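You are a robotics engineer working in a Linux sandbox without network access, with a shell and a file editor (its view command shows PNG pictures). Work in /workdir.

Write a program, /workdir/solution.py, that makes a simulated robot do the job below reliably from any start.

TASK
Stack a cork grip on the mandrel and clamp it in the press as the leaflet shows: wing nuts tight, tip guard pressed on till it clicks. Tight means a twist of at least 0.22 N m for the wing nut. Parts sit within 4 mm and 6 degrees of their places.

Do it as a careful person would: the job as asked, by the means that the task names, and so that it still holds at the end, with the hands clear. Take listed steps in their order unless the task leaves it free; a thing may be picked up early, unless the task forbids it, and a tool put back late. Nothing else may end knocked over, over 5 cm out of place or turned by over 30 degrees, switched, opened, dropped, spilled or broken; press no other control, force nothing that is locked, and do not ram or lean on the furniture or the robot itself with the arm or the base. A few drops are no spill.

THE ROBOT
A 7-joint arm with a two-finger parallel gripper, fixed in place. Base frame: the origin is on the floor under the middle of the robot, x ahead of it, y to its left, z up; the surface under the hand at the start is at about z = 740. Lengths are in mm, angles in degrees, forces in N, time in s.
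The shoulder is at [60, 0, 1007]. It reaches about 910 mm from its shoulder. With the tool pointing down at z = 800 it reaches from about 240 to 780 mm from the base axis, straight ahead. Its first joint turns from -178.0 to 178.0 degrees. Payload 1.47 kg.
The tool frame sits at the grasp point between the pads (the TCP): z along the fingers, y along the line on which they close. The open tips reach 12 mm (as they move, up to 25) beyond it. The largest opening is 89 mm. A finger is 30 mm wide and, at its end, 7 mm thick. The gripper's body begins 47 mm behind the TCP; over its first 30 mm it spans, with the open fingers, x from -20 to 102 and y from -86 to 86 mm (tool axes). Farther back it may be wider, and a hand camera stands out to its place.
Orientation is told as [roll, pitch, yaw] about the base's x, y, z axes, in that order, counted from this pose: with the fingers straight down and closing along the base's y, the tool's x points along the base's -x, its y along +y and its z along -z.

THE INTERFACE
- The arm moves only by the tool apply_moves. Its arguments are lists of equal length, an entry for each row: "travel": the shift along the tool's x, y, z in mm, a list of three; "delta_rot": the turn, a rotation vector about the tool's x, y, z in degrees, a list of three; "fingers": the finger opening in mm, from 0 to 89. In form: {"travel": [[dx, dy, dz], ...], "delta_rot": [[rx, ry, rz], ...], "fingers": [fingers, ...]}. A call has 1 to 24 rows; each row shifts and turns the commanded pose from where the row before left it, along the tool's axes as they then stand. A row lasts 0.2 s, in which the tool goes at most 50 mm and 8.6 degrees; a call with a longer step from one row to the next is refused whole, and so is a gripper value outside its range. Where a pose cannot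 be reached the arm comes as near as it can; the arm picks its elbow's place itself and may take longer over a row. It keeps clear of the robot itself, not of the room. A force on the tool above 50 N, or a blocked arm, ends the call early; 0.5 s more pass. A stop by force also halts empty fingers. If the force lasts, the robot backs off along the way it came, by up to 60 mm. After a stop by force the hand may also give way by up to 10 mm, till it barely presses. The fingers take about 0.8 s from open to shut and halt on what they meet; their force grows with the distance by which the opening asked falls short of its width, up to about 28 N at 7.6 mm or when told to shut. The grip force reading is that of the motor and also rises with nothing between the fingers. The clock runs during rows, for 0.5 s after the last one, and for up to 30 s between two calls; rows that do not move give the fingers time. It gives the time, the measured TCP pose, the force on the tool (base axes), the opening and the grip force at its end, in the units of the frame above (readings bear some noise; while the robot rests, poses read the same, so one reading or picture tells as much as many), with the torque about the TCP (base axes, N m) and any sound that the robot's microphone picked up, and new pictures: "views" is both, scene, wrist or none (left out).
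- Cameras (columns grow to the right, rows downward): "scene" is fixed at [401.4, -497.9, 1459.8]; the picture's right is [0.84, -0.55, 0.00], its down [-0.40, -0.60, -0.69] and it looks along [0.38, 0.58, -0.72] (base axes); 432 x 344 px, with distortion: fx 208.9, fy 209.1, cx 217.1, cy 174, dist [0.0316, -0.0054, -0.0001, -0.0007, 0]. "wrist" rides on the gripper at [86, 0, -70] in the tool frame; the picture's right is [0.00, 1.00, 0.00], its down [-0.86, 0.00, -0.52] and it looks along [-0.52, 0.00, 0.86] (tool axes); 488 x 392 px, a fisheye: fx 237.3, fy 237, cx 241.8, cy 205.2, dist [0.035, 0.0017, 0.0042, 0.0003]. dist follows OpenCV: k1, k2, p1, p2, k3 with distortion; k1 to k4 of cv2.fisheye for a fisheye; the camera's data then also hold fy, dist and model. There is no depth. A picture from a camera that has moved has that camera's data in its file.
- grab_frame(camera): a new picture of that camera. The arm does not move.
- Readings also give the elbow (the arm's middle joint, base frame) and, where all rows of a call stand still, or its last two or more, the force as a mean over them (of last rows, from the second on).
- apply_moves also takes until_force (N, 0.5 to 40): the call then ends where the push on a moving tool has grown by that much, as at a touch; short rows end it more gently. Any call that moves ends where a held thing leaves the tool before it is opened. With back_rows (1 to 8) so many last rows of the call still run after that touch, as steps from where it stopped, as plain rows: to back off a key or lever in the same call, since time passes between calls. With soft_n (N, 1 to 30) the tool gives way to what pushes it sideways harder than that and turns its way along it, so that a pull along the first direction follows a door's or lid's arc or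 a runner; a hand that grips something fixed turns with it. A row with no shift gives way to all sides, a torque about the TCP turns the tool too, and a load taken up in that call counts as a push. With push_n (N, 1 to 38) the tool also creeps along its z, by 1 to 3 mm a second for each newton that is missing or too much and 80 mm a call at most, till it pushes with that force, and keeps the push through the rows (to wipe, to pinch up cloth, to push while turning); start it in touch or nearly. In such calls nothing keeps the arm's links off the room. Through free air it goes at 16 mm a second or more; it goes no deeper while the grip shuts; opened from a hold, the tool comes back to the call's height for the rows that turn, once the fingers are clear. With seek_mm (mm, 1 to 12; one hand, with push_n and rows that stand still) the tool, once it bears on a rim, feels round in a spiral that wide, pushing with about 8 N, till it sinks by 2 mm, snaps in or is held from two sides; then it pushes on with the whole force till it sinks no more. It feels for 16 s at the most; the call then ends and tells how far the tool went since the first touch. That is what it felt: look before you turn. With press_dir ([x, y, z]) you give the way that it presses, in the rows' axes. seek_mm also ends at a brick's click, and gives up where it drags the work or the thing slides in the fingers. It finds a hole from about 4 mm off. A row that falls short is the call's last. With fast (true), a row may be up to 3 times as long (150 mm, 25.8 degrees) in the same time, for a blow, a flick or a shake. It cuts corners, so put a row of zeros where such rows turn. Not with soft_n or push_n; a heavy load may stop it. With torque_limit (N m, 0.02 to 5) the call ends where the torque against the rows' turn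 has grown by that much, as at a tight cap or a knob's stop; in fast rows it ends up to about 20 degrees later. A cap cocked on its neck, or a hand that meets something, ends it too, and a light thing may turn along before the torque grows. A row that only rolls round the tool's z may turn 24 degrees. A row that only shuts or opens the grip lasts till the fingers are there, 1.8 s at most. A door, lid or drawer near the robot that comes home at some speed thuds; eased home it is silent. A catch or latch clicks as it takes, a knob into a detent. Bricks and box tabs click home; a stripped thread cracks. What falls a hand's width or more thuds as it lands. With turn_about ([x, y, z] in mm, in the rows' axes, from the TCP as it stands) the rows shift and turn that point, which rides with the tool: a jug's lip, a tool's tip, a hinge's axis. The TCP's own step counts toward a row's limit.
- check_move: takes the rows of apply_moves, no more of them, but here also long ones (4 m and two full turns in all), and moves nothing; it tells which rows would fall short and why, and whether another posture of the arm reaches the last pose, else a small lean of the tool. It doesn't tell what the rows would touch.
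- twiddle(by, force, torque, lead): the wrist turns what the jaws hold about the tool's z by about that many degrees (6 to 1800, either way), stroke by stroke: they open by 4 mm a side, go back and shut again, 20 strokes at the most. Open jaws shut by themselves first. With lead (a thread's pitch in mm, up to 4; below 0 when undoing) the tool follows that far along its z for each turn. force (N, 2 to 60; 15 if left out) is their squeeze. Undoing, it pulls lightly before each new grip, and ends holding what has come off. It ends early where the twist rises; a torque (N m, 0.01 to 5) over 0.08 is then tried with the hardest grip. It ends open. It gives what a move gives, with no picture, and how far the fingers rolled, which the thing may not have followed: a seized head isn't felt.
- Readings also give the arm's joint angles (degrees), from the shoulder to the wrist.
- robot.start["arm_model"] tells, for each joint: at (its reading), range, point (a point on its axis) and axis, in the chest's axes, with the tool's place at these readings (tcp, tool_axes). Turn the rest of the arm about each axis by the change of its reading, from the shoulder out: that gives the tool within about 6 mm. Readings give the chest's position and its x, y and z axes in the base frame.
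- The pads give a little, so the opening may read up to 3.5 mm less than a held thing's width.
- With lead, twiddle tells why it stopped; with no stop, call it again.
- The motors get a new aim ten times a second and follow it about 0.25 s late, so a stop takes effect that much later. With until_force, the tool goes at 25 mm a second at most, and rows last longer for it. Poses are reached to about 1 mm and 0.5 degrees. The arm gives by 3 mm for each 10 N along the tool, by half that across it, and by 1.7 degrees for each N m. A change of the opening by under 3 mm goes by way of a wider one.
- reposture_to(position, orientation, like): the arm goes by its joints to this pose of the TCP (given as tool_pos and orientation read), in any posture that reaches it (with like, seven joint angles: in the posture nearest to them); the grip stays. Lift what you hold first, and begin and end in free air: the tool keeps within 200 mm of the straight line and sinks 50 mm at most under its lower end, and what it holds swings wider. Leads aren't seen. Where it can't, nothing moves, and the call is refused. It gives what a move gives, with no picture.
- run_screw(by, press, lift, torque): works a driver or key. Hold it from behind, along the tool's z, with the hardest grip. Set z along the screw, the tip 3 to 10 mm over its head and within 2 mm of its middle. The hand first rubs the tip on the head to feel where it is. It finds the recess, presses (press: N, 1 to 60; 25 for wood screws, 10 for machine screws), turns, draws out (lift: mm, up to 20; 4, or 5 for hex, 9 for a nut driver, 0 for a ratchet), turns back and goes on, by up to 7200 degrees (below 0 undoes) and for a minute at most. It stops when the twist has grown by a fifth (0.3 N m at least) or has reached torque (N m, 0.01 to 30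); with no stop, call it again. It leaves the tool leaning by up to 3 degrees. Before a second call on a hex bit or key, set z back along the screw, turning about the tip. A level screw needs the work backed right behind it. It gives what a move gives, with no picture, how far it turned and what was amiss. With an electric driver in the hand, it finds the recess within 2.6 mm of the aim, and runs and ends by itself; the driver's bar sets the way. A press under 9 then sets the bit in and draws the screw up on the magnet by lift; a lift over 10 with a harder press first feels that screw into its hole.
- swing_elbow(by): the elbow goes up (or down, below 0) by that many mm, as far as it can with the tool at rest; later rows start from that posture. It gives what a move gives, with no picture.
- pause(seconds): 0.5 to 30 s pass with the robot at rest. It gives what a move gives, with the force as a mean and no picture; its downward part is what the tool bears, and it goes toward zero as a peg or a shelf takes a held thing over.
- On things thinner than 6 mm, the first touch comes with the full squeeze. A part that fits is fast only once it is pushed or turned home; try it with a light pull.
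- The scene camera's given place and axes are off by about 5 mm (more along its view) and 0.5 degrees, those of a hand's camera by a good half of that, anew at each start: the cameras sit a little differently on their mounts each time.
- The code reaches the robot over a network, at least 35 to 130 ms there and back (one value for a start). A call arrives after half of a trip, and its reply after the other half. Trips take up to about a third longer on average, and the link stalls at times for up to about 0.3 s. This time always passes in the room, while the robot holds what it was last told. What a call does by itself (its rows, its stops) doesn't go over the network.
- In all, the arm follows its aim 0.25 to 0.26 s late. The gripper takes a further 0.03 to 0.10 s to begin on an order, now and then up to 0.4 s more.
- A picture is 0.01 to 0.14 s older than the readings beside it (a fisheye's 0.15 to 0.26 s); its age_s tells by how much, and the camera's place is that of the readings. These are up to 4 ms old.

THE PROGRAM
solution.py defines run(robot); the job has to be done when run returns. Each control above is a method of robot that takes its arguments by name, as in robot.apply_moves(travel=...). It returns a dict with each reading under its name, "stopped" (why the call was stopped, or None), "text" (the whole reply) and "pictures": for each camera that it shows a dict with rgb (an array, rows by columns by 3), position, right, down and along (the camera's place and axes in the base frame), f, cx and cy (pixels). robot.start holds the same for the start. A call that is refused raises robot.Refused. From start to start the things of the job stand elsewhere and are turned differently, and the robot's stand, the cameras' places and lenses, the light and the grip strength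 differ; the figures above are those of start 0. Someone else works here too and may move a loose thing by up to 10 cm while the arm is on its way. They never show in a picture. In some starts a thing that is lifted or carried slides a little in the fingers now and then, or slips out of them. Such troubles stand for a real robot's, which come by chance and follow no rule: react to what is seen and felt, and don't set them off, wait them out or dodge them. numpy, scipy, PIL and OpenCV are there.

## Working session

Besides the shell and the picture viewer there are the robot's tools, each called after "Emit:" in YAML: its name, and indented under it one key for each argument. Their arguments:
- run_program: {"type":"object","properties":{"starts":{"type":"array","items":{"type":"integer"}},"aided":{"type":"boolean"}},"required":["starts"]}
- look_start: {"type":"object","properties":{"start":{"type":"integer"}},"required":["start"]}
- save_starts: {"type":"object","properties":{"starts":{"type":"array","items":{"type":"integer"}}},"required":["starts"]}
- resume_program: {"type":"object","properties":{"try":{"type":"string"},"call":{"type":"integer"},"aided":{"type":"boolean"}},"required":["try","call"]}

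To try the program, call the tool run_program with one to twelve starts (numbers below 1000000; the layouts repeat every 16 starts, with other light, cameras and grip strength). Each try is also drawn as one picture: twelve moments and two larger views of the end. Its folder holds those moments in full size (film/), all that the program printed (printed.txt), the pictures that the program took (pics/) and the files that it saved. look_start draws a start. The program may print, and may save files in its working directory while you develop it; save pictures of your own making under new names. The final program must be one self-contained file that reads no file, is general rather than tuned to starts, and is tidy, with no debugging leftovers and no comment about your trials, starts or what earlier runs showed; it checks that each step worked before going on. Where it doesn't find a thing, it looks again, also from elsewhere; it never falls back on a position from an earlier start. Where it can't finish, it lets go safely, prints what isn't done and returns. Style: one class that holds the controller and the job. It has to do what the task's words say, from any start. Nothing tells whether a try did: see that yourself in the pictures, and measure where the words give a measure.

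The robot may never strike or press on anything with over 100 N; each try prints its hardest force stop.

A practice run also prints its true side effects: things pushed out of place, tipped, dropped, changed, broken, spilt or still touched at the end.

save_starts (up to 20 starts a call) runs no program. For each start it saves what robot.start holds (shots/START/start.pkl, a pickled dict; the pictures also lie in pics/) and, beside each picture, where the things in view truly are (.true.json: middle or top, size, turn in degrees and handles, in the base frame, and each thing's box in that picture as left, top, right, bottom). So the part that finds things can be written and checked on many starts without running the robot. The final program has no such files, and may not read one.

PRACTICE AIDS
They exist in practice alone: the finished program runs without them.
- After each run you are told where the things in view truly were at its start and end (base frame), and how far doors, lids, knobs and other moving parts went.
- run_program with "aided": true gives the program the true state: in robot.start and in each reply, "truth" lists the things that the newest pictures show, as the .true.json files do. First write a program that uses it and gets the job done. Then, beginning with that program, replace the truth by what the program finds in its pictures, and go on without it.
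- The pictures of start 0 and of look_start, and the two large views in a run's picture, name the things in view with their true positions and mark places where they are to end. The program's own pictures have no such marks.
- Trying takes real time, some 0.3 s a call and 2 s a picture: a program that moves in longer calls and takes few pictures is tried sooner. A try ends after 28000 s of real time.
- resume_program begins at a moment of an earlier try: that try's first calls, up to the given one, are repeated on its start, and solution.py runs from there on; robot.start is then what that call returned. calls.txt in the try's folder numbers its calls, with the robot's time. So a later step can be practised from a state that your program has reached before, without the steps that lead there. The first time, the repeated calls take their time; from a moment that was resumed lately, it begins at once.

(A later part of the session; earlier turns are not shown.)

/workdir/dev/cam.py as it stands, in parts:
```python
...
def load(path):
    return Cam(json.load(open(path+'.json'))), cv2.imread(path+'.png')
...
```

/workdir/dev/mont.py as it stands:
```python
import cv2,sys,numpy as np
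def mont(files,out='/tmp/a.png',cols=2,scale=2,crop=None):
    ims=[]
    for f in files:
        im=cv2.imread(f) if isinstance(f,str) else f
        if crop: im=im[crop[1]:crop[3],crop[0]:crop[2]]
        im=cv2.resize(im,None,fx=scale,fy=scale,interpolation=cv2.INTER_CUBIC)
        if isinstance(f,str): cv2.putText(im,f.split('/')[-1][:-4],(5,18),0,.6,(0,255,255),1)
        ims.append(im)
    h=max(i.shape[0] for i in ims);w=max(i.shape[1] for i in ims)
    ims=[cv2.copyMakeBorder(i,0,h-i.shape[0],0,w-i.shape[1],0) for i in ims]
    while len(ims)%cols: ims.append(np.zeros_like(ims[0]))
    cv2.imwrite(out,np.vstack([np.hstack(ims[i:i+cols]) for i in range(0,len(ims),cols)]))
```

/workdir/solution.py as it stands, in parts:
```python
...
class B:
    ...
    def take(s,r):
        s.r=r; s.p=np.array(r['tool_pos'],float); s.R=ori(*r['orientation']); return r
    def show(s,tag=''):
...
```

View /tmp/a.png

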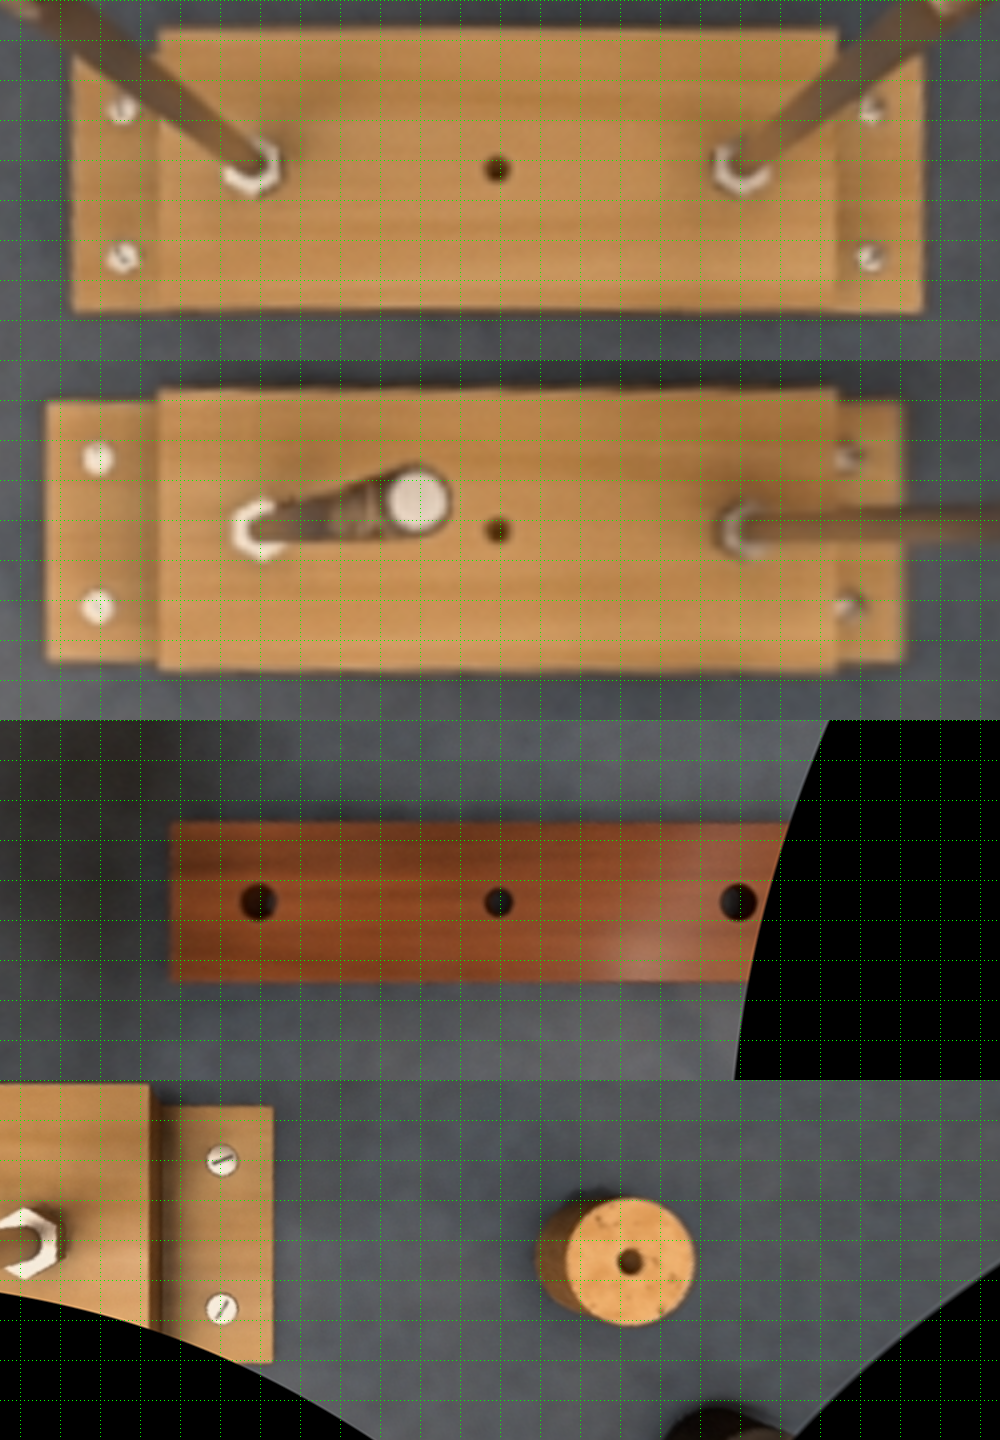

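```bash
cd /workdir; cat > dev/base.py <<'EOF'
import numpy as np, cv2, time, os, pickle
from scipy.spatial.transform import Rotation as Rot
np.set_printoptions(precision=2,suppress=True)
R0=np.diag([-1.,1.,-1.])
def ori(roll=0,pitch=0,yaw=0):
    return Rot.from_euler('xyz',[roll,pitch,yaw],degrees=True).as_matrix()@R0
class B:
    def __init__(s,robot,gap=89.):
        s.robot=robot; s.take(robot.start); s.gap=gap; s.cp,s.cR=s.p.copy(),s.R.copy()
    def take(s,r):
        s.r=r; s.p=np.array(r['tool_pos'],float); s.R=ori(*r['orientation'])
        if r['stopped']: s.cp,s.cR=s.p.copy(),s.R.copy()
        return r
    def show(s,tag=''):
        r=s.r
        extra={k:v for k,v in r.items() if k not in ('stopped','text','t','tool_pos','orientation','force','torque','finger_gap','grip_force','joint angles','elbow','chest position','chest axes','truth','pictures','arm_model')}
        print(tag,'t',r['t'],r['tool_pos'],r['orientation'],'F',r['force'],'T',r['torque'],'gap',r['finger_gap'],r['grip_force'],r['stopped'] or '',extra or '')
    def truth(s,*names):
        for o in s.r.get('truth',[]):
            if any(n in o['name'] for n in names): print('    ',o['name'],o['centre'],o['yaw'],o['tilt'],o['foot_top_z'])
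    def repo(s,p,R,like):
        o=Rot.from_matrix(R@R0.T).as_euler('xyz',degrees=True)
        s.take(s.robot.reposture_to(position=[float(x) for x in p],orientation=[float(x) for x in o],like=like)); s.cp,s.cR=np.array(p,float),R
    def go(s,p,R=None,gap=None,views='none',step=45,still=0,**k):
        if R is None: R=s.cR
        if gap is not None: s.gap=float(gap)
        rv=Rot.from_matrix(s.cR.T@R).as_rotvec(degrees=True); d=np.array(p,float)-s.cp
        n=int(max(1,np.ceil(np.linalg.norm(d)/step),np.ceil(np.linalg.norm(rv)/8)))
        tr=[];ro=[];Rc=s.cR
        for i in range(n):
            tr.append((Rc.T@d/n).tolist()); ro.append((rv/n).tolist()); Rc=Rc@Rot.from_rotvec(rv/n,degrees=True).as_matrix()
        tr+= [[0,0,0]]*still; ro+=[[0,0,0]]*still
        s.cp,s.cR=np.array(p,float),R
        while tr:
            last=len(tr)<=24
            s.take(s.robot.apply_moves(travel=tr[:24],delta_rot=ro[:24],fingers=[s.gap]*len(tr[:24]),views=views if last else 'none',**k))
            tr,ro=tr[24:],ro[24:]
            if s.r['stopped']: break
        return s.r
    def fine(s,p,R,n=3,tol=.15,verbose=False):
        p=np.array(p,float)
        for i in range(n):
            e=p-s.p; rv=Rot.from_matrix(R@s.R.T).as_rotvec()
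            if verbose: print('  err',e,np.degrees(rv))
            if np.linalg.norm(e)<tol and np.linalg.norm(rv)<.002: break
            s.go(s.cp+e,Rot.from_rotvec(rv).as_matrix()@s.cR)
    def by(s,d,**k): return s.go(s.cp+np.array(d,float),**k)
    def hold(s,n=3,**k):
        if 'gap' in k: s.gap=float(k.pop('gap'))
        k.setdefault('views','none')
        return s.take(s.robot.apply_moves(travel=[[0,0,0]]*n,delta_rot=[[0,0,0]]*n,fingers=[s.gap]*n,**k))
EOF
cat dev/base.py > solution.py; cat >> solution.py <<'EOF'
def run(robot):
    b=B(robot); R=ori(0,0,180)
    b.repo([450,0,1120],R,[0,-10,0,100,0,90,0]); b.show()
    b.go([600,100,1020],R); b.show()
    b.fine([600,100,1020],R,n=5,verbose=True); b.show()
    for d in [.3]*5+[-.3]*6:
        b.by([d,d,d]); print(b.cp,b.p,b.r['orientation'])
    b.go([731,198,1020],R,gap=40,views='wrist'); b.show()
    b.fine([731,198,1020],R,n=4,verbose=True)
    b.go([731,198,945],R); b.show(); b.fine([731,198,945],R,n=4,verbose=True)
    b.hold(views='wrist'); b.show()
    b.hold(1,gap=0,views='wrist'); b.show('closed'); b.truth('mandrel')
    for i in range(4):
        b.by([0,0,10],step=5); b.show('lift')
    b.by([0,0,20],views='wrist',still=2); b.show(); b.truth('mandrel')
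    b.go([600.4,29.4,985],R); b.fine([600.4,29.4,985],R,verbose=True); b.hold(views='both'); b.show(); b.truth('mandrel')
    b.by([0,0,-15]); b.fine([600.4,29.4,970],R,verbose=True); b.hold(views='wrist'); b.show(); b.truth('mandrel')
    b.by([0,0,-24],step=1,until_force=3,views='wrist'); b.show('down'); b.truth('mandrel'); print(b.r['text'])
EOF
```

```text
(no output)
```

Emit:
run_program:
  starts: [0]
  aided: true

```text
start 0: the program ran to its end; ended at 53 s after 46 calls; force stops 1, the hardest at 50 N; side effects: grip mandrel is still touched; picture: runs/005_start0/film.png
truly, at the start (base frame, mm): steel mandrel middle [731.0, 198.0, 851.0], turned 90.0 degrees; black cork ring middle [664.0, 267.0, 746.0], turned -89.0 degrees; red cork ring middle [643.0, -374.0, 746.0], turned -79.0 degrees; plain cork ring middle [766.0, 159.0, 746.0], turned 92.0 degrees; plain cork ring middle [497.0, 28.0, 746.0], turned -106.0 degrees; long cork ring middle [689.0, 83.0, 753.0], turned 4.0 degrees; green cork ring middle [721.0, -28.0, 746.0], turned 134.0 degrees; long cork ring middle [444.0, -3.0, 753.0], turned -173.0 degrees; plain cork ring middle [606.0, 233.0, 746.0], turned -105.0 degrees; red cork ring middle [418.0, -94.0, 746.0], turned -139.0 degrees; black cork ring middle [676.0, 349.0, 746.0], turned 50.0 degrees; press bar middle [521.0, -184.0, 747.0], turned 12.0 degrees; wing nut middle [508.0, 160.0, 750.0], turned 52.0 degrees; wing nut middle [730.0, -289.0, 750.0], turned 12.0 degrees; tip guard middle [306.0, -232.0, 749.0], turned 137.0 degrees
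truly, at the end (base frame, mm): steel mandrel middle [634.0, 29.0, 856.0], turned -165.0 degrees; black cork ring middle [664.0, 267.0, 746.0], turned -89.0 degrees; red cork ring middle [643.0, -374.0, 746.0], turned -79.0 degrees; plain cork ring middle [766.0, 159.0, 746.0], turned 92.0 degrees; plain cork ring middle [497.0, 28.0, 746.0], turned -106.0 degrees; long cork ring middle [675.0, 65.0, 753.0], turned 18.0 degrees; green cork ring middle [721.0, -28.0, 746.0], turned 134.0 degrees; long cork ring middle [444.0, -3.0, 753.0], turned -173.0 degrees; plain cork ring middle [606.0, 233.0, 746.0], turned -105.0 degrees; red cork ring middle [418.0, -94.0, 746.0], turned -139.0 degrees; black cork ring middle [676.0, 349.0, 746.0], turned 50.0 degrees; press bar middle [521.0, -184.0, 747.0], turned 12.0 degrees; wing nut middle [508.0, 160.0, 750.0], turned 52.0 degrees; wing nut middle [730.0, -289.0, 750.0], turned 12.0 degrees; tip guard middle [306.0, -232.0, 749.0], turned 137.0 degrees; cork grip leaflet middle [869.0, -254.0, 873.0], turned -91.0 degrees
3, 179.8] F [1.1, 1.4, -1.4] T [0.1, -0.04, 0.02] gap 5.9 26.7  {"joints allow a turn about the tool's z of": [0.0, 0.0]}
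lift t 34.7 [728.2, 197.8, 954.6] [-0.3, 0.3, 179.8] F [0.3, 0.6, 0.3] T [0.11, -0.04, -0.01] gap 5.9 27.2  {'out of reach, approached as far as the arm can': 'row 1 (row 1: the arm is stretched; short by 6.0 mm and 0.0 degrees)', "joints allow a turn about the tool's z of": [160.0, -190.0]}
lift t 36.6 [726.4, 196.9, 964.2] [-0.4, 0.6, 179.8] F [-0.4, 0.5, -1.3] T [0.18, 0.02, 0.02] gap 5.9 27.3  {"joints allow a turn about the tool's z of": [0.0, 0.0]}
 t 37.4 [726.4, 197.0, 964.2] [-0.4, 0.6, 179.8] F [-1.2, 1.5, -1.3] T [0.16, 0.0, 0.04] gap 5.9 27.6  {'out of reach, approached as far as the arm can': 'row 1 (row 1: the arm is stretched; short by 20.0 mm and 0.0 degrees)', "joints allow a turn about the tool's z of": [160.0, -190.0]}
     steel mandrel [729.0, 198.0, 870.0] 90.0 1 [764.0, 976.0]
  err [-16.7 -49.6  32.2] [-1.07  4.11  0.86]
  err [ 0.2 -1.2  1.5] [-0.2 -0.2 -0.4]
  err [-1.1  0.5 -0.5] [-0.1 -0.2  0.2]
 t 43.3 [600.5, 29.7, 985.4] [0.2, 0.1, -179.6] F [-0.7, -0.8, -0.8] T [0.0, -0.04, 0.04] gap 5.9 27.1  {'mean force': [-0.2, 0.26, -0.57], "joints allow a turn about the tool's z of": [180.0, -180.0], 'stops so far': '1, the hardest at 50 N'}
     steel mandrel [634.0, 30.0, 895.0] -164.0 21 [795.0, 995.0]
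  err [-0.6 -0.1  0.2] [ 0.2  0.2 -0.4]
  err [ 1.3  0.  -0.4] [0.2 0.1 0.2]
  err [-0.7 -0.2 -0.1] [-0.1 -0.3  0.1]
 t 47.5 [600.9, 29.6, 969.9] [0.2, 0.0, 179.9] F [0.6, 0.2, -0.1] T [0.0, 0.01, 0.0] gap 5.9 27.6  {'mean force': [-0.04, 0.11, -0.14], "joints allow a turn about the tool's z of": [180.0, -180.0], 'stops so far': '1, the hardest at 50 N'}
     steel mandrel [634.0, 29.0, 880.0] -164.0 21 [780.0, 980.0]
down t 52.8 [600.5, 29.6, 946.4] [0.1, 0.0, 179.9] F [0.0, 0.8, -0.9] T [-0.01, 0.0, 0.01] gap 5.9 27.3  {"joints allow a turn about the tool's z of": [180.0, -180.0], 'stops so far': '1, the hardest at 50 N'}
     steel mandrel [634.0, 29.0, 856.0] -165.0 21 [756.0, 956.0]
t: 52.8
tool_pos: [600.5, 29.6, 946.4]
orientation: [0.1, 0.0, 179.9]
force: [0.0, 0.8, -0.9]
torque: [-0.01, 0.0, 0.01]
finger_gap: 5.9
grip_force: 27.3
joint angles: [11.5, 14.7, -9.2, 102.1, 2.4, 63.4, 1.6]
elbow: [185.0, 15.1, 1275.9]
joints allow a turn about the tool's z of: [180.0, -180.0]
chest position: [-0.1, 0.1, 1007.1]
chest axes: [[1.0, 0.0, 0.0], [0.0, 1.0, 0.0], [0.0, 0.0, 1.0]]
stops so far: 1, the hardest at 50 N
```

```bash
cd /workdir; head -c 5000 runs/005_start0/printed.txt | cut -c1-260; python - <<'EOF'
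import pickle,numpy as np
np.set_printoptions(precision=2,suppress=True)
for s in (0,5,9):
    m=pickle.load(open(f'shots/{s}/start.pkl','rb'))['arm_model']
    P=np.array(m['point']);print(m['at'],m['range']);print(np.linalg.norm(np.diff(P,axis=0),axis=1),np.linalg.norm(P[3]-P[1]),np.array(m['tcp'])-P[6])
EOF
```

```text
 t 3.5 [450.0, -0.3, 1120.1] [-0.1, -0.1, 179.9] F [-0.3, 0.3, -0.1] T [0.04, -0.02, 0.03] gap 88.6 0.0  
 t 5.8 [599.7, 100.7, 1020.3] [-0.1, -0.1, -180.0] F [-0.5, -0.4, 0.3] T [0.0, -0.03, -0.02] gap 88.6 0.1  {"joints allow a turn about the tool's z of": [170.0, -190.0]}
  err [ 0.3 -0.7 -0.3] [-0.1 -0.1  0. ]
  err [-0.6  0.4  0.6] [-0.1 -0.1  0. ]
  err [ 0.5 -0.4  0.5] [0.2 0.3 0. ]
  err [-0.5  0.2 -0.2] [-0.1 -0.1  0. ]
  err [-0.3  0.3 -0.2] [-0.1 -0.1  0. ]
 t 10.3 [599.8, 99.9, 1019.9] [0.2, 0.3, -180.0] F [-0.5, 0.8, 0.2] T [-0.01, 0.01, 0.0] gap 88.6 0.2  {"joints allow a turn about the tool's z of": [170.0, -190.0]}
[ 599.7  100.1 1020.7] [ 600.2  100.5 1020. ] [0.2, 0.3, -180.0]
[ 600.   100.4 1021. ] [ 600.2  100.8 1021.1] [0.2, 0.3, 180.0]
[ 600.3  100.7 1021.3] [ 600.2  100.8 1021. ] [0.2, 0.3, 180.0]
[ 600.6  101.  1021.6] [ 600.8  101.7 1022.2] [0.2, 0.3, -180.0]
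[ 600.9  101.3 1021.9] [ 600.7  101.6 1022. ] [0.2, 0.3, 180.0]
[ 600.6  101.  1021.6] [ 600.7  101.6 1022.1] [0.2, 0.3, 180.0]
[ 600.3  100.7 1021.3] [ 599.9  100.6 1021. ] [0.2, 0.3, 180.0]
[ 600.   100.4 1021. ] [ 600.   100.7 1021.2] [0.2, 0.3, 180.0]
[ 599.7  100.1 1020.7] [ 600.   100.7 1021.1] [0.2, 0.3, 180.0]
[ 599.4   99.8 1020.4] [ 599.5   99.7 1019.9] [0.2, 0.3, 180.0]
[ 599.1   99.5 1020.1] [ 598.9   99.3 1019.5] [0.2, 0.2, -180.0]
 t 20.2 [706.3, 179.3, 1018.6] [-0.1, 0.0, 179.9] F [0.3, 0.4, 0.4] T [-0.02, -0.02, -0.01] gap 40.4 0.0  {'out of reach, approached as far as the arm can': 'row 4 (row 4: the arm is stretched; short by 29.0 mm and 0.0 degrees)', "joints allow a turn about the
  err [24.7 18.7  1.4] [-0.1  0.   0.1]
  err [24.7 18.7  1.6] [-0.1  0.   0.1]
  err [24.2 17.6  1.7] [-0.2  0.1  0.1]
  err [23.8 17.   2.6] [-0.2  0.1  0.1]
 t 24.9 [617.9, 117.3, 940.9] [-0.8, 1.7, -179.7] F [22.9, 9.2, 1.7] T [-0.1, 0.0, 0.47] gap 38.3 0.0  {"joints allow a turn about the tool's z of": [170.0, -220.0]}
  err [113.1  80.7   4.1] [-0.8   1.7  -0.31]
  err [8.8 7.6 5.9] [ 0.29 -1.4   0.9 ]
  err [ 1.9 -0.3 -1.3] [-0.1  0.1 -0.3]
  err [ 1.9 -0.1  0. ] [-0.1 -0.  -0.3]
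 t 30.4 [730.1, 197.6, 945.2] [-0.1, 0.1, 179.8] F [0.8, 0.6, 0.1] T [0.03, -0.04, 0.01] gap 40.0 0.0  {'mean force': [0.16, -0.1, 0.34], "joints allow a turn about the tool's z of": [0.0, 0.0]}
closed t 31.9 [730.1, 197.9, 945.2] [-0.3, 0.0, 179.8] F [0.3, -0.3, -0.5] T [0.15, 0.0, -0.01] gap 5.9 26.9  {'mean force': [-0.22, 0.33, 0.21], "joints allow a turn about the tool's z of": [0.0, 0.0]}
     steel mandrel [731.0, 199.0, 851.0] 90.0 1 [745.0, 957.0]
lift t 32.7 [730.2, 197.8, 945.2] [-0.3, 0.0, 179.8] F [-1.0, 0.6, -0.2] T [0.13, 0.03, -0.01] gap 5.9 26.9  {'out of reach, approached as far as the arm can': 'row 1 (row 1: the arm is stretched; short by 6.0 mm and 0.0 degrees)', "joints allow a turn about t
lift t 33.9 [728.1, 197.8, 955.0] [-0.3, 0.3, 179.8] F [1.1, 1.4, -1.4] T [0.1, -0.04, 0.02] gap 5.9 26.7  {"joints allow a turn about the tool's z of": [0.0, 0.0]}
lift t 34.7 [728.2, 197.8, 954.6] [-0.3, 0.3, 179.8] F [0.3, 0.6, 0.3] T [0.11, -0.04, -0.01] gap 5.9 27.2  {'out of reach, approached as far as the arm can': 'row 1 (row 1: the arm is stretched; short by 6.0 mm and 0.0 degrees)', "joints allow a turn about th
lift t 36.6 [726.4, 196.9, 964.2] [-0.4, 0.6, 179.8] F [-0.4, 0.5, -1.3] T [0.18, 0.02, 0.02] gap 5.9 27.3  {"joints allow a turn about the tool's z of": [0.0, 0.0]}
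 t 37.4 [726.4, 197.0, 964.2] [-0.4, 0.6, 179.8] F [-1.2, 1.5, -1.3] T [0.16, 0.0, 0.04] gap 5.9 27.6  {'out of reach, approached as far as the arm can': 'row 1 (row 1: the arm is stretched; short by 20.0 mm and 0.0 degrees)', "joints allow a turn about the to
     steel mandrel [729.0, 198.0, 870.0] 90.0 1 [764.0, 976.0]
  err [-16.7 -49.6  32.2] [-1.07  4.11  0.86]
  err [ 0.2 -1.2  1.5] [-0.2 -0.2 -0.4]
  err [-1.1  0.5 -0.5] [-0.1 -0.2  0.2]
 t 43.3 [600.5, 29.7, 985.4] [0.2, 0.1, -179.6] F [-0.7, -0.8, -0.8] T [0.0, -0.04, 0.04] gap 5.9 27.1  {'mean force': [-0.2, 0.26, -0.57], "joints allow a turn about the tool's z of": [180.0, -180.0], 'stops so far': '1, the hardest at 50 N'}
     steel mandrel [634.0, 30.0, 895.0] -164.0 21 [795.0, 995.0]
  err [-0.6 -0.1  0.2] [ 0.2  0.2 -0.4]
  err [ 1.3  0.  -0.4] [0.2 0.1 0.2]
  err [-0.7 -0.2 -0.1] [-0.1 -0.3  0.1]
 t 47.5 [600.9, 29.6, 969.9] [0.2, 0.0, 179.9] F [0.6, 0.2, -0.1] T [0.0, 0.01, 0.0] gap 5.9 27.6  {'mean force': [-0.04, 0.11, -0.14], "joints allow a turn about the tool's z of": [180.0, -180.0], 'stops so far': '1, the hardest at 50 N'}
     steel mandrel [634.0, 29.0, 880.0] -164.0 21 [780.0, 980.0]
down t 52.8 [600.5, 29.6, 946.4] [0.1, 0.0, 179.9] F [0.0, 0.8, -0.9] T [-0.01, 0.0, 0.01] gap 5.9 27.3  {"joints allow a turn about the tool's z of": [180.0, -180.0], 'stops so far': '1, the hardest at 50 N'}
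     steel mandrel [634.0, 29.0, 856.0] -165.0 21 [756.0, 956.0]
t: 52.8
[46.7, -21.77, -6.83, 112.14, -2.52, 89.48, -139.64] [[-175.0, 175.0], [-116.0, 118.0], [-175.0, 175.0], [-3.0, 181.0], [-175.0, 175.0], [-95.0, 178.0], [-175.0, 175.0]]
[  0.   292.99  52.49 351.2    0.   123.26] 297.6269645042263 [   0.     0.  -149.8]
[-84.38, -56.4, 32.47, 118.63, 28.53, 110.58, 125.82] [[-175.0, 175.0], [-116.0, 118.0], [-175.0, 175.0], [-3.0, 181.0], [-175.0, 175.0], [-95.0, 178.0], [-175.0, 175.0]]
[  0.   293.    52.5  351.19   0.   123.22] 297.61164291741005 [   0.     0.  -149.8]
[-17.16, 0.75, -8.31, 87.2, 0.13, 92.05, 154.51] [[-175.0, 175.0], [-116.0, 118.0], [-175.0, 175.0], [-3.0, 181.0], [-175.0, 175.0], [-95.0, 178.0], [-175.0, 175.0]]
[  0.   293.03  52.52 351.11   0.   123.25] 297.67799717144027 [   0.     0.  -149.8]
```

```bash
cd /workdir; python - <<'EOF'
s=open('dev/base.py').read()
s=s.replace("        if r['stopped']: s.cp,s.cR=s.p.copy(),s.R.copy()\n","        if r['stopped'] or np.linalg.norm(s.p-getattr(s,'cp',s.p))>4: s.cp,s.cR=s.p.copy(),s.R.copy()\n        if any('out of reach' in k for k in r): s.show('OUT'); raise SystemError('reach')\n")
s=s.replace("        s.cp,s.cR=np.array(p,float),R\n        while tr:","        while tr:\n            if len(tr)<=24: s.cp,s.cR=np.array(p,float),R")
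s=s.replace("            if s.r['stopped']: break\n","            if s.r['stopped']: break\n")
s=s.replace("class B:","def hand(psi,tilt=0): return Rot.from_euler('ZY',[psi,-tilt],degrees=True).as_matrix()@np.diag([1.,-1,-1])\nclass B:")
s=s.replace("""'pictures','arm_model')""","""'pictures','arm_model',"joints allow a turn about the tool's z of")""")
open('dev/base.py','w').write(s)
EOF
cat dev/base.py > solution.py; cat >> solution.py <<'EOF'
def run(robot):
    t0=time.time()
    b=B(robot); R=hand(16,20); z=R[:,2]
    b.repo([450,0,1120],hand(0),[0,-10,0,100,0,90,0])
    M=np.array([731,198.5,945.]); g=M-z*8
    b.go(g+[0,0,60],R,gap=40,views='wrist'); b.show()
    b.go(g,R); b.fine(g,R,n=2)
    b.hold(views='wrist'); b.show()
    b.hold(1,gap=0,views='wrist'); b.show('closed'); b.truth('mandrel')
    off=np.array([731,198,745.])-b.p
    for i in range(3):
        b.by([0,0,10],step=5); b.show('lift')
    b.by([0,0,20],views='wrist',still=2); b.show(); b.truth('mandrel')
    H=np.array([600.4,29.4,765])
    b.go([b.cp[0],H[1]-off[1],b.cp[2]],R)
    b.go(H+[0,0,25]-off,R); b.fine(H+[0,0,25]-off,R); b.hold(views='wrist'); b.show(); b.truth('mandrel')
    for d in [(0,0),(1,0),(-1,0),(0,1),(0,-1),(2,0),(-2,0),(0,2),(0,-2),(0,0)]:
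        p=H+[d[0],d[1],4]-off
        b.go(p,R); b.fine(p,R,n=2); b.hold(views='wrist' if d==(0,0) else 'none'); print(d,'tip',b.p+b.R@R.T@off)
        b.by([0,0,-10],step=1,until_force=2); b.show('   down');  print('    tip',b.p+b.R@R.T@off)
        b.by([0,0,p[2]-b.cp[2]])
    b.by([0,0,-30],step=1.5,until_force=4,views='wrist'); b.show('   down');  print('    tip',b.p+b.R@R.T@off); b.truth('mandrel')
    print(time.time()-t0)
EOF
```

```text
(no output)
```

Emit:
run_program:
  starts: [0]
  aided: true

```text
start 0: the program ran to its end; ended at 92 s after 78 calls; force stops 0; side effects: grip mandrel is still touched; picture: runs/006_start0/film.png
truly, at the start (base frame, mm): steel mandrel middle [731.0, 198.0, 851.0], turned 90.0 degrees; black cork ring middle [664.0, 267.0, 746.0], turned -89.0 degrees; red cork ring middle [643.0, -374.0, 746.0], turned -79.0 degrees; plain cork ring middle [766.0, 159.0, 746.0], turned 92.0 degrees; plain cork ring middle [497.0, 28.0, 746.0], turned -106.0 degrees; long cork ring middle [689.0, 83.0, 753.0], turned 4.0 degrees; green cork ring middle [721.0, -28.0, 746.0], turned 134.0 degrees; long cork ring middle [444.0, -3.0, 753.0], turned -173.0 degrees; plain cork ring middle [606.0, 233.0, 746.0], turned -105.0 degrees; red cork ring middle [418.0, -94.0, 746.0], turned -139.0 degrees; black cork ring middle [676.0, 349.0, 746.0], turned 50.0 degrees; press bar middle [521.0, -184.0, 747.0], turned 12.0 degrees; wing nut middle [508.0, 160.0, 750.0], turned 52.0 degrees; wing nut middle [730.0, -289.0, 750.0], turned 12.0 degrees; tip guard middle [306.0, -232.0, 749.0], turned 137.0 degrees
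truly, at the end (base frame, mm): steel mandrel middle [601.0, 30.0, 849.0], turned 90.0 degrees; black cork ring middle [664.0, 267.0, 746.0], turned -89.0 degrees; red cork ring middle [643.0, -374.0, 746.0], turned -79.0 degrees; plain cork ring middle [766.0, 159.0, 746.0], turned 92.0 degrees; plain cork ring middle [497.0, 28.0, 746.0], turned -106.0 degrees; long cork ring middle [689.0, 83.0, 753.0], turned 4.0 degrees; green cork ring middle [721.0, -28.0, 746.0], turned 134.0 degrees; long cork ring middle [444.0, -3.0, 753.0], turned -173.0 degrees; plain cork ring middle [606.0, 233.0, 746.0], turned -105.0 degrees; red cork ring middle [418.0, -94.0, 746.0], turned -139.0 degrees; black cork ring middle [676.0, 349.0, 746.0], turned 50.0 degrees; press bar middle [521.0, -184.0, 747.0], turned 12.0 degrees; wing nut middle [508.0, 160.0, 750.0], turned 52.0 degrees; wing nut middle [730.0, -289.0, 750.0], turned 12.0 degrees; tip guard middle [306.0, -232.0, 749.0], turned 137.0 degrees; cork grip leaflet middle [869.0, -254.0, 873.0], turned -91.0 degrees
 29.9, 967.5] [0.1, 20.0, -164.2] F [-0.1, -0.3, -0.4] T [0.0, 0.02, -0.01] gap 6.0 26.7  
    tip [600.29  29.76 759.6 ]
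(0, 1) tip [600.4   30.51 768.6 ]
   down t 47.7 [597.6, 30.6, 967.5] [0.1, 19.9, -163.7] F [-0.5, -1.3, 0.1] T [-0.15, 0.04, 0.03] gap 6.0 27.3  
    tip [600.55  30.39 759.6 ]
(0, -1) tip [600.57  29.14 769.  ]
   down t 54.4 [597.7, 28.4, 967.2] [-0.2, 20.1, -164.4] F [0.6, 0.9, -1.0] T [0.02, 0.03, -0.04] gap 6.0 26.7  
    tip [601.07  29.34 759.3 ]
(2, 0) tip [602.47  30.14 768.9 ]
   down t 60.5 [599.7, 29.3, 972.7] [-0.2, 20.1, -164.3] F [-1.1, -0.1, 1.0] T [0.02, -0.01, 0.0] gap 6.0 27.0 stopped in row 6: the force on the tool changed by as much as was asked; the commanded pose now lies on the row's line, as far along as the tool got {'stopped in row 6': "the force on the tool changed by as much as was asked; the commanded pose now lies on the row's line, as far along as the tool got"}
    tip [603.07  30.24 764.8 ]
(-2, 0) tip [597.15  29.1  769.19]
   down t 66.8 [594.0, 30.4, 973.0] [0.1, 20.0, -164.0] F [-0.2, -0.4, 0.1] T [0.02, -0.03, -0.01] gap 6.0 27.1 stopped in row 8: the force on the tool changed by as much as was asked; the commanded pose now lies on the row's line, as far along as the tool got {'stopped in row 8': "the force on the tool changed by as much as was asked; the commanded pose now lies on the row's line, as far along as the tool got"}
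    tip [597.29  30.27 765.1 ]
(0, 2) tip [599.85  31.4  768.99]
   down t 73.5 [596.7, 31.1, 966.1] [0.2, 20.0, -163.9] F [0.1, 0.2, 0.5] T [-0.14, -0.11, 0.01] gap 6.0 27.6  
    tip [600.09  30.65 758.2 ]
(0, -2) tip [600.05  26.88 769.  ]
   down t 79.6 [597.6, 27.3, 972.8] [0.1, 19.9, -163.9] F [0.1, -1.0, 0.2] T [-0.04, 0.0, -0.03] gap 6.0 27.1 stopped in row 7: the force on the tool changed by as much as was asked; the commanded pose now lies on the row's line, as far along as the tool got {'stopped in row 7': "the force on the tool changed by as much as was asked; the commanded pose now lies on the row's line, as far along as the tool got"}
    tip [600.55  27.08 764.9 ]
(0, 0) tip [599.95  29.8  768.79]
   down t 86.3 [597.4, 29.4, 966.4] [0.0, 19.9, -163.9] F [0.7, 0.0, -0.1] T [0.01, -0.01, 0.03] gap 6.0 26.9  
    tip [600.25  29.5  758.49]
   down t 92.4 [598.0, 29.8, 950.8] [0.0, 19.9, -163.9] F [0.4, -0.7, 1.5] T [-0.04, 0.07, -0.03] gap 6.0 27.4  
    tip [600.85  29.9  742.89]
     steel mandrel [601.0, 30.0, 849.0] 90.0 0 [743.0, 955.0]
100.88686227798462
```

```bash
cd /workdir; sed -i "s/if k not in ('stopped',/if 'stopped in' not in k and k not in ('stopped',/; s/r\['stopped'\] or '',/(r['stopped'] or '')[:50],/" dev/base.py; cat dev/base.py > solution.py; cat >> solution.py <<'EOF'
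def run(robot):
    t0=time.time()
    b=B(robot,0.)
    b.by([0,0,-8],step=1,until_force=6); b.show('seat'); b.hold(views='wrist'); b.truth('mandrel')
    b.hold(1,gap=40); b.by([0,0,60],views='wrist',still=2); b.show(); b.truth('mandrel')
    R=hand(0)
    b.go([600,30,1000],R,views='wrist',still=2); b.go([560,30,990],R,views='wrist',still=2)
    Rg=hand(-30)
    b.go([640,250,1000],Rg); b.go([664,266.3,900],Rg,gap=50); g=np.array([664,266.3,767.]); b.go(g+[0,0,30],Rg,views='wrist',still=2);b.go(g,Rg); b.fine(g,Rg,n=2)
    b.hold(1,gap=0,views='wrist'); b.show('closed'); b.truth('black')
    off=b.R.T@(np.array([664,266.3,740])-b.p); print(off)
    b.go([650,250,1010],R,views='wrist',still=2); b.show(); b.truth('black')
    T=np.array([600.4,29.4,955.])
    b.go(T+[0,0,25]-R@off,R,views='wrist',still=2); b.truth('black','mandrel')
    for d in [(0,0),(1.5,0),(-1.5,0),(0,1.5),(0,-1.5),(0,0)]:
        p=T+[d[0],d[1],4]-R@off
        b.go(p,R); b.fine(p,R,n=1); b.hold(views='wrist' if d==(0,0) else 'none'); print(d,'ring',b.p+b.R@off)
        b.by([0,0,-12],step=1,until_force=2); b.show('   down');  print('    ring',b.p+b.R@off)
        b.by([0,0,p[2]-b.cp[2]])
    b.by([0,0,-55],step=2.5,until_force=4,views='wrist'); b.show('   down');  print('    ring',b.p+b.R@off); b.truth('black','mandrel')
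    b.hold(3,gap=45,views='wrist'); b.show('open'); b.truth('black','mandrel'); print(b.r['text'])
    b.by([0,0,80],views='both',still=2); b.show(); b.truth('black','mandrel')
    print(time.time()-t0)
EOF
```

```text
(no output)
```

Emit:
resume_program:
  try: "runs/006_start0"
  call: 78
  aided: true

```text
start 0: the program ran to its end; ended at 161 s after 48 calls; force stops 0; side effects: none; picture: runs/007_start0/film.png
truly, at the start (base frame, mm): steel mandrel middle [731.0, 198.0, 851.0], turned 90.0 degrees; black cork ring middle [664.0, 267.0, 746.0], turned -89.0 degrees; red cork ring middle [643.0, -374.0, 746.0], turned -79.0 degrees; plain cork ring middle [766.0, 159.0, 746.0], turned 92.0 degrees; plain cork ring middle [497.0, 28.0, 746.0], turned -106.0 degrees; long cork ring middle [689.0, 83.0, 753.0], turned 4.0 degrees; green cork ring middle [721.0, -28.0, 746.0], turned 134.0 degrees; long cork ring middle [444.0, -3.0, 753.0], turned -173.0 degrees; plain cork ring middle [606.0, 233.0, 746.0], turned -105.0 degrees; red cork ring middle [418.0, -94.0, 746.0], turned -139.0 degrees; black cork ring middle [676.0, 349.0, 746.0], turned 50.0 degrees; press bar middle [521.0, -184.0, 747.0], turned 12.0 degrees; wing nut middle [508.0, 160.0, 750.0], turned 52.0 degrees; wing nut middle [730.0, -289.0, 750.0], turned 12.0 degrees; tip guard middle [306.0, -232.0, 749.0], turned 137.0 degrees
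truly, at the end (base frame, mm): steel mandrel middle [600.0, 30.0, 849.0], turned 90.0 degrees; black cork ring middle [600.0, 30.0, 771.0], turned -53.0 degrees; red cork ring middle [643.0, -374.0, 746.0], turned -79.0 degrees; plain cork ring middle [766.0, 159.0, 746.0], turned 92.0 degrees; plain cork ring middle [497.0, 28.0, 746.0], turned -106.0 degrees; long cork ring middle [689.0, 83.0, 753.0], turned 4.0 degrees; green cork ring middle [721.0, -28.0, 746.0], turned 134.0 degrees; long cork ring middle [444.0, -3.0, 753.0], turned -173.0 degrees; plain cork ring middle [606.0, 233.0, 746.0], turned -105.0 degrees; red cork ring middle [418.0, -94.0, 746.0], turned -139.0 degrees; black cork ring middle [676.0, 349.0, 746.0], turned 50.0 degrees; press bar middle [521.0, -184.0, 747.0], turned 12.0 degrees; wing nut middle [508.0, 160.0, 750.0], turned 52.0 degrees; wing nut middle [730.0, -289.0, 750.0], turned 12.0 degrees; tip guard middle [306.0, -232.0, 749.0], turned 137.0 degrees; cork grip leaflet middle [869.0, -254.0, 873.0], turned -91.0 degrees
) ring [601.88  29.61 958.2 ]
   down t 129.0 [601.4, 30.0, 973.4] [-0.1, 0.0, -179.5] F [-0.2, 0.3, -0.1] T [0.0, 0.03, 0.0] gap 31.7 28.2  
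    ring [602.18  30.41 946.3 ]
(-1.5, 0) ring [598.48  29.41 958.5 ]
   down t 134.4 [598.2, 29.0, 981.9] [0.1, -0.2, -179.9] F [-0.3, -0.2, 0.4] T [0.02, 0.01, -0.02] gap 31.7 27.3 stopped in row 7: the force on the tool changed by 
    ring [598.88  29.31 954.8 ]
(0, 1.5) ring [600.77  30.57 959.1 ]
   down t 140.7 [598.4, 30.0, 974.9] [0.4, 0.2, -179.9] F [0.1, 0.7, 1.1] T [-0.02, -0.01, 0.01] gap 31.7 28.0  
    ring [599.27  30.17 947.8 ]
(0, -1.5) ring [600.09  28.25 958.09]
   down t 145.9 [599.3, 27.5, 982.0] [0.0, -0.4, 179.6] F [-0.2, -0.1, 1.4] T [0.02, 0.04, 0.02] gap 31.7 27.5 stopped in row 6: the force on the tool changed by 
    ring [599.89  27.85 954.89]
(0, 0) ring [600.78  29.31 958.7 ]
   down t 152.3 [599.6, 29.3, 974.1] [0.3, 0.0, -179.9] F [0.0, -0.1, -0.7] T [-0.02, -0.02, 0.03] gap 31.7 27.9  
    ring [600.38  29.51 947.  ]
   down t 158.0 [599.9, 29.1, 930.9] [0.0, -0.4, -179.9] F [0.3, -0.9, -0.7] T [-0.05, 0.0, 0.03] gap 31.7 28.3  
    ring [600.49  29.46 903.79]
     steel mandrel [600.0, 30.0, 849.0] 90.0 0 [743.0, 955.0]
     black cork ring [600.0, 29.0, 910.0] -59.0 0 [904.0, 917.0]
     black cork ring [676.0, 349.0, 746.0] 50.0 0 [740.0, 753.0]
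open t 159.4 [599.9, 29.1, 931.0] [0.0, -0.4, -179.9] F [0.3, 0.0, -0.2] T [0.0, -0.01, -0.02] gap 45.0 0.1  {'mean force': [-0.03, -0.02, 0.12], 'heard': 'thud'}
     steel mandrel [600.0, 30.0, 849.0] 90.0 0 [743.0, 955.0]
     black cork ring [600.0, 30.0, 771.0] -53.0 0 [765.0, 778.0]
     black cork ring [676.0, 349.0, 746.0] 50.0 0 [740.0, 753.0]
t: 159.4
tool_pos: [599.9, 29.1, 931.0]
orientation: [0.0, -0.4, -179.9]
force: [0.3, 0.0, -0.2]
mean force: [-0.03, -0.02, 0.12]
torque: [0.0, -0.01, -0.02]
finger_gap: 45.0
grip_force: 0.1
joint angles: [-3.8, 15.6, 7.6, 103.3, -2.3, 61.6, 4.6]
elbow: [191.0, -1.1, 1274.5]
joints allow a turn about the tool's z of: [170.0, -210.0]
chest position: [0.0, -0.1, 1006.9]
chest axes: [[1.0, 0.0, 0.0], [0.0, 1.0, 0.0], [0.0, 0.0, 1.0]]
heard: thud
 t 160.8 [598.3, 31.2, 1012.6] [0.0, -0.2, -179.9] F [-0.5, -0.2, -0.2] T [0.01, 0.04, -0.01] gap 45.0 0.0  {'mean force': [-0.41, 0.44, 0.53]}
     steel mandrel [600.0, 30.0, 849.0] 90.0 0 [743.0, 955.0]
     black cork ring [600.0, 30.0, 771.0] -53.0 0 [765.0, 778.0]
     black cork ring [676.0, 349.0, 746.0] 50.0 0 [740.0, 753.0]
80.78783416748047
```

```bash
cd /workdir; cat dev/base.py > solution.py; cat >> solution.py <<'EOF'
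def grasp_pose(xy,psi,th,low=741.5,tip=24.5):
    R=hand(psi,th); c=min(15,2/max(np.tan(np.radians(th)),1e-3))
    h=np.array([np.cos(np.radians(psi)),np.sin(np.radians(psi)),0])
    return np.array([xy[0],xy[1],low])-c*h-R@np.array([-15,0,tip]),R
def run(robot):
    t0=time.time()
    b=B(robot,45.)
    T=np.array([600.4,29.6,955.]); top=765+12.7
    for xy,psi,th,h in [((418.3,-94.5),0,0,12.7),((497.2,27),-90,0,12.7),((606.5,232.2),0,0,12.7),((444.3,-3.8),0,0,25.4),((721,-29),90,0,12.7),((689,82),0,0,25.4),((766.8,158.2),-40,20,12.7),((643,-374.5),-30,0,12.7),((676.4,348.3),27,5,12.7)]:
        g,R=grasp_pose(xy,psi,th,741.5 if h<20 else 748)
        up=g+[0,0,225]; r=np.hypot(up[0]-60,up[1]); 
        if r>640: up[:2]=[60+(up[0]-60)*640/r,up[1]*640/r]
        b.go(up,R,gap=44); b.go(g+[0,0,35],R,views='wrist',still=2); b.go(g,R,until_force=6); b.fine(g,R,n=1)
        b.hold(1,gap=0); b.show('closed')
        off=b.R.T@(np.array([*xy,740])-b.p); off[1]=0; print(off)
        b.by([0,0,35]); b.go(up,R); R=hand(0,th)
        b.go(T+[0,0,25]-R@off,R,views='wrist',still=2)
        for d in [(0,0),(1.2,0),(-1.2,0),(0,1.2),(0,-1.2)]:
            p=T+[d[0],d[1],4]-R@off
            b.go(p,R); b.fine(p,R,n=1); print(d,'ring',b.p+b.R@off)
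            b.by([0,0,-10],step=1.5,until_force=2)
            if (b.p+b.R@off)[2]<952: break
            b.by([0,0,5])
        b.by([0,0,max(top+.5,955-42-h)-(b.p+b.R@off)[2]],step=4,until_force=4); b.show('   down');  print('    ring',b.p+b.R@off)
        b.hold(1,gap=42); b.show('open'); top+=h
        b.go([b.cp[0],b.cp[1],995])
    R=hand(0)
    b.go([560,30,995],R,views='both',still=2); b.truth('ring','mandrel')
    # bar
    g,R=grasp_pose((520.8,-184.8),11.7,0,742)
    b.go(g+[0,0,225],R,gap=54); b.go(g+[0,0,60],R,views='wrist',still=2); b.go(g,R,until_force=6); b.fine(g,R,n=1)
    b.hold(1,gap=0); b.show('closed'); off=b.R.T@(np.array([520.8,-184.8,740])-b.p); off[1]=0; print(off)
    b.by([0,0,35],views='wrist',still=2); b.go(g+[0,0,240],R); R=hand(-90)
    b.go(T+[0,0,20]-R@off,R,views='wrist',still=2); b.show(); b.truth('bar')
    p=T+[0,0,4]-R@off
    b.go(p,R); b.fine(p,R,n=2); b.hold(views='wrist')
    b.by([0,0,-45],step=1.5,until_force=4,views='wrist'); b.show('   down');  print('    bar',b.p+b.R@off); b.truth('bar')
    print(time.time()-t0)
EOF
```

```text
(no output)
```

Emit:
resume_program:
  try: "runs/007_start0"
  call: 126
  aided: true

```text
start 0: the program ran to its end; ended at 518 s after 292 calls; force stops 0; side effects: grip bar is still touched; picture: runs/008_start0/film.png
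truly, at the start (base frame, mm): steel mandrel middle [731.0, 198.0, 851.0], turned 90.0 degrees; black cork ring middle [664.0, 267.0, 746.0], turned -89.0 degrees; red cork ring middle [643.0, -374.0, 746.0], turned -79.0 degrees; plain cork ring middle [766.0, 159.0, 746.0], turned 92.0 degrees; plain cork ring middle [497.0, 28.0, 746.0], turned -106.0 degrees; long cork ring middle [689.0, 83.0, 753.0], turned 4.0 degrees; green cork ring middle [721.0, -28.0, 746.0], turned 134.0 degrees; long cork ring middle [444.0, -3.0, 753.0], turned -173.0 degrees; plain cork ring middle [606.0, 233.0, 746.0], turned -105.0 degrees; red cork ring middle [418.0, -94.0, 746.0], turned -139.0 degrees; black cork ring middle [676.0, 349.0, 746.0], turned 50.0 degrees; press bar middle [521.0, -184.0, 747.0], turned 12.0 degrees; wing nut middle [508.0, 160.0, 750.0], turned 52.0 degrees; wing nut middle [730.0, -289.0, 750.0], turned 12.0 degrees; tip guard middle [306.0, -232.0, 749.0], turned 137.0 degrees
truly, at the end (base frame, mm): steel mandrel middle [599.0, 32.0, 849.0], turned 91.0 degrees; red cork ring middle [356.0, -107.0, 746.0], turned 68.0 degrees; plain cork ring middle [425.0, -23.0, 746.0], turned -106.0 degrees; plain cork ring middle [460.0, 30.0, 746.0], turned 169.0 degrees; long cork ring middle [393.0, 445.0, 756.0], turned -77.0 degrees; green cork ring middle [600.0, 31.0, 784.0], turned 46.0 degrees; long cork ring middle [259.0, 111.0, 753.0], turned 21.0 degrees; plain cork ring middle [586.0, 68.0, 771.0], turned -12.0 degrees; red cork ring middle [393.0, -31.0, 746.0], turned -132.0 degrees; black cork ring middle [598.0, -229.0, 756.0], turned 177.0 degrees; press bar middle [601.0, 28.0, 963.0], turned -90.0 degrees; wing nut middle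 [508.0, 160.0, 750.0], turned 52.0 degrees; wing nut middle [730.0, -289.0, 750.0], turned 12.0 degrees; tip guard middle [306.0, -232.0, 749.0], turned 137.0 degrees; cork grip leaflet middle [869.0, -254.0, 873.0], turned -91.0 degrees
.94 959.4 ]
(1.2, 0) ring [601.61  29.92 959.1 ]
(-1.2, 0) ring [600.19  29.54 959.1 ]
(0, 1.2) ring [600.39  31.44 959.  ]
(0, -1.2) ring [600.86  27.72 958.81]
   down t 457.1 [601.7, 28.4, 979.1] [0.3, -0.3, -179.9] F [-0.2, 0.4, 1.2] T [-0.02, -0.02, 0.0] gap 0.3 22.3 stopped in row 4: the force on the tool changed by 
    ring [600.66  28.27 954.01]
open t 458.2 [601.5, 28.4, 978.7] [0.3, -0.3, -179.9] F [-0.4, -0.2, -0.1] T [0.01, 0.04, 0.02] gap 42.3 0.1  {'mean force': [0.13, 0.04, 0.11]}
closed t 466.6 [673.9, 347.3, 767.0] [0.2, 5.2, -152.8] F [0.2, 0.6, 0.2] T [0.0, 0.01, -0.03] gap 31.4 27.6  {'mean force': [-0.08, 0.05, 0.32]}
[ 0.22  0.   27.13]
(0, 0) ring [601.14  28.74 958.59]
(1.2, 0) ring [601.38  30.56 959.2 ]
(-1.2, 0) ring [598.38  28.96 958.3 ]
(0, 1.2) ring [600.24  30.4  959.48]
(0, -1.2) ring [600.14  27.59 958.28]
   down t 494.3 [598.2, 28.7, 981.6] [-0.1, 5.1, 179.9] F [0.5, -0.5, 0.1] T [0.02, 0.01, 0.02] gap 31.4 27.7 stopped in row 4: the force on the tool changed by 
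    ring [600.83  28.74 954.59]
open t 495.7 [598.0, 28.2, 981.6] [0.2, 4.9, 179.8] F [-0.2, -0.1, 0.6] T [0.0, -0.01, 0.01] gap 41.5 0.0  {'mean force': [0.08, 0.2, 0.04], 'heard': 'thud'}
     steel mandrel [599.0, 32.0, 849.0] 91.0 1 [743.0, 955.0]
     red cork ring [356.0, -107.0, 746.0] 68.0 0 [740.0, 753.0]
     plain cork ring [425.0, -23.0, 746.0] -106.0 0 [740.0, 753.0]
     plain cork ring [460.0, 30.0, 746.0] 169.0 0 [740.0, 753.0]
     long cork ring [393.0, 445.0, 756.0] -77.0 90 [739.0, 773.0]
     green cork ring [599.0, 31.0, 784.0] 46.0 0 [778.0, 790.0]
     long cork ring [259.0, 111.0, 753.0] 21.0 180 [740.0, 765.0]
     plain cork ring [586.0, 68.0, 771.0] -12.0 180 [765.0, 778.0]
     red cork ring [393.0, -31.0, 746.0] -132.0 0 [740.0, 753.0]
     black cork ring [599.0, -229.0, 756.0] 177.0 90 [737.0, 775.0]
closed t 506.3 [522.2, -184.2, 767.4] [0.3, 0.1, -168.2] F [-0.6, -0.3, 1.0] T [-0.02, 0.13, -0.04] gap 40.1 27.7  {'mean force': [-0.03, -0.08, 0.05]}
[-1.54  0.   27.4 ]
 t 512.7 [604.5, 29.6, 1003.8] [0.1, 0.1, 90.0] F [-0.2, -0.1, -0.3] T [0.01, 0.0, -0.03] gap 40.1 28.0  {'mean force': [-0.19, 0.12, -0.71]}
     press bar [604.0, 31.0, 984.0] -90.0 0 [976.0, 992.0]
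   down t 517.9 [601.2, 26.1, 982.5] [-0.4, -0.3, 90.4] F [0.4, -0.6, 0.2] T [0.01, 0.0, 0.0] gap 40.1 27.5 stopped in row 6: the force on the tool changed by 
    bar [601.38  27.79 955.11]
     press bar [601.0, 28.0, 963.0] -90.0 1 [954.0, 971.0]
327.7028248310089
```

```bash
cd /workdir; ls runs/007_start0/pics runs/008_start0/pics | grep png | tr '\n' ' '; python -c "
import sys;sys.path.insert(0,'dev')
from mont import *;import glob
w=sorted(glob.glob('runs/007_start0/pics/*wrist.png'))
v=sorted(glob.glob('runs/008_start0/pics/*wrist.png'))
u=sorted(glob.glob('runs/006_start0/pics/*wrist.png'))
mont([u[1],u[4],u[5],u[6]]+w[3:11]+[v[2],v[4],v[8],v[14],v[-3],v[-2]],cols=6,scale=2,crop=(160,140,320,340))
"
```

```text
093_wrist.png 096_wrist.png 098_wrist.png 100_wrist.png 101_wrist.png 105_wrist.png 110_wrist.png 111_wrist.png 112_wrist.png 116_wrist.png 145_wrist.png 148_wrist.png 150_wrist.png 151_scene.png 151_wrist.png 152_scene.png 152_wrist.png 154_wrist.png 161_wrist.png 188_wrist.png 195_wrist.png 222_wrist.png 229_wrist.png 256_wrist.png 263_wrist.png 289_wrist.png 296_wrist.png 322_wrist.png 328_wrist.png 355_wrist.png 361_wrist.png 387_wrist.png 394_wrist.png 420_wrist.png 426_wrist.png 451_scene.png 451_wrist.png 453_wrist.png 457_wrist.png 459_wrist.png 463_wrist.png 
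```

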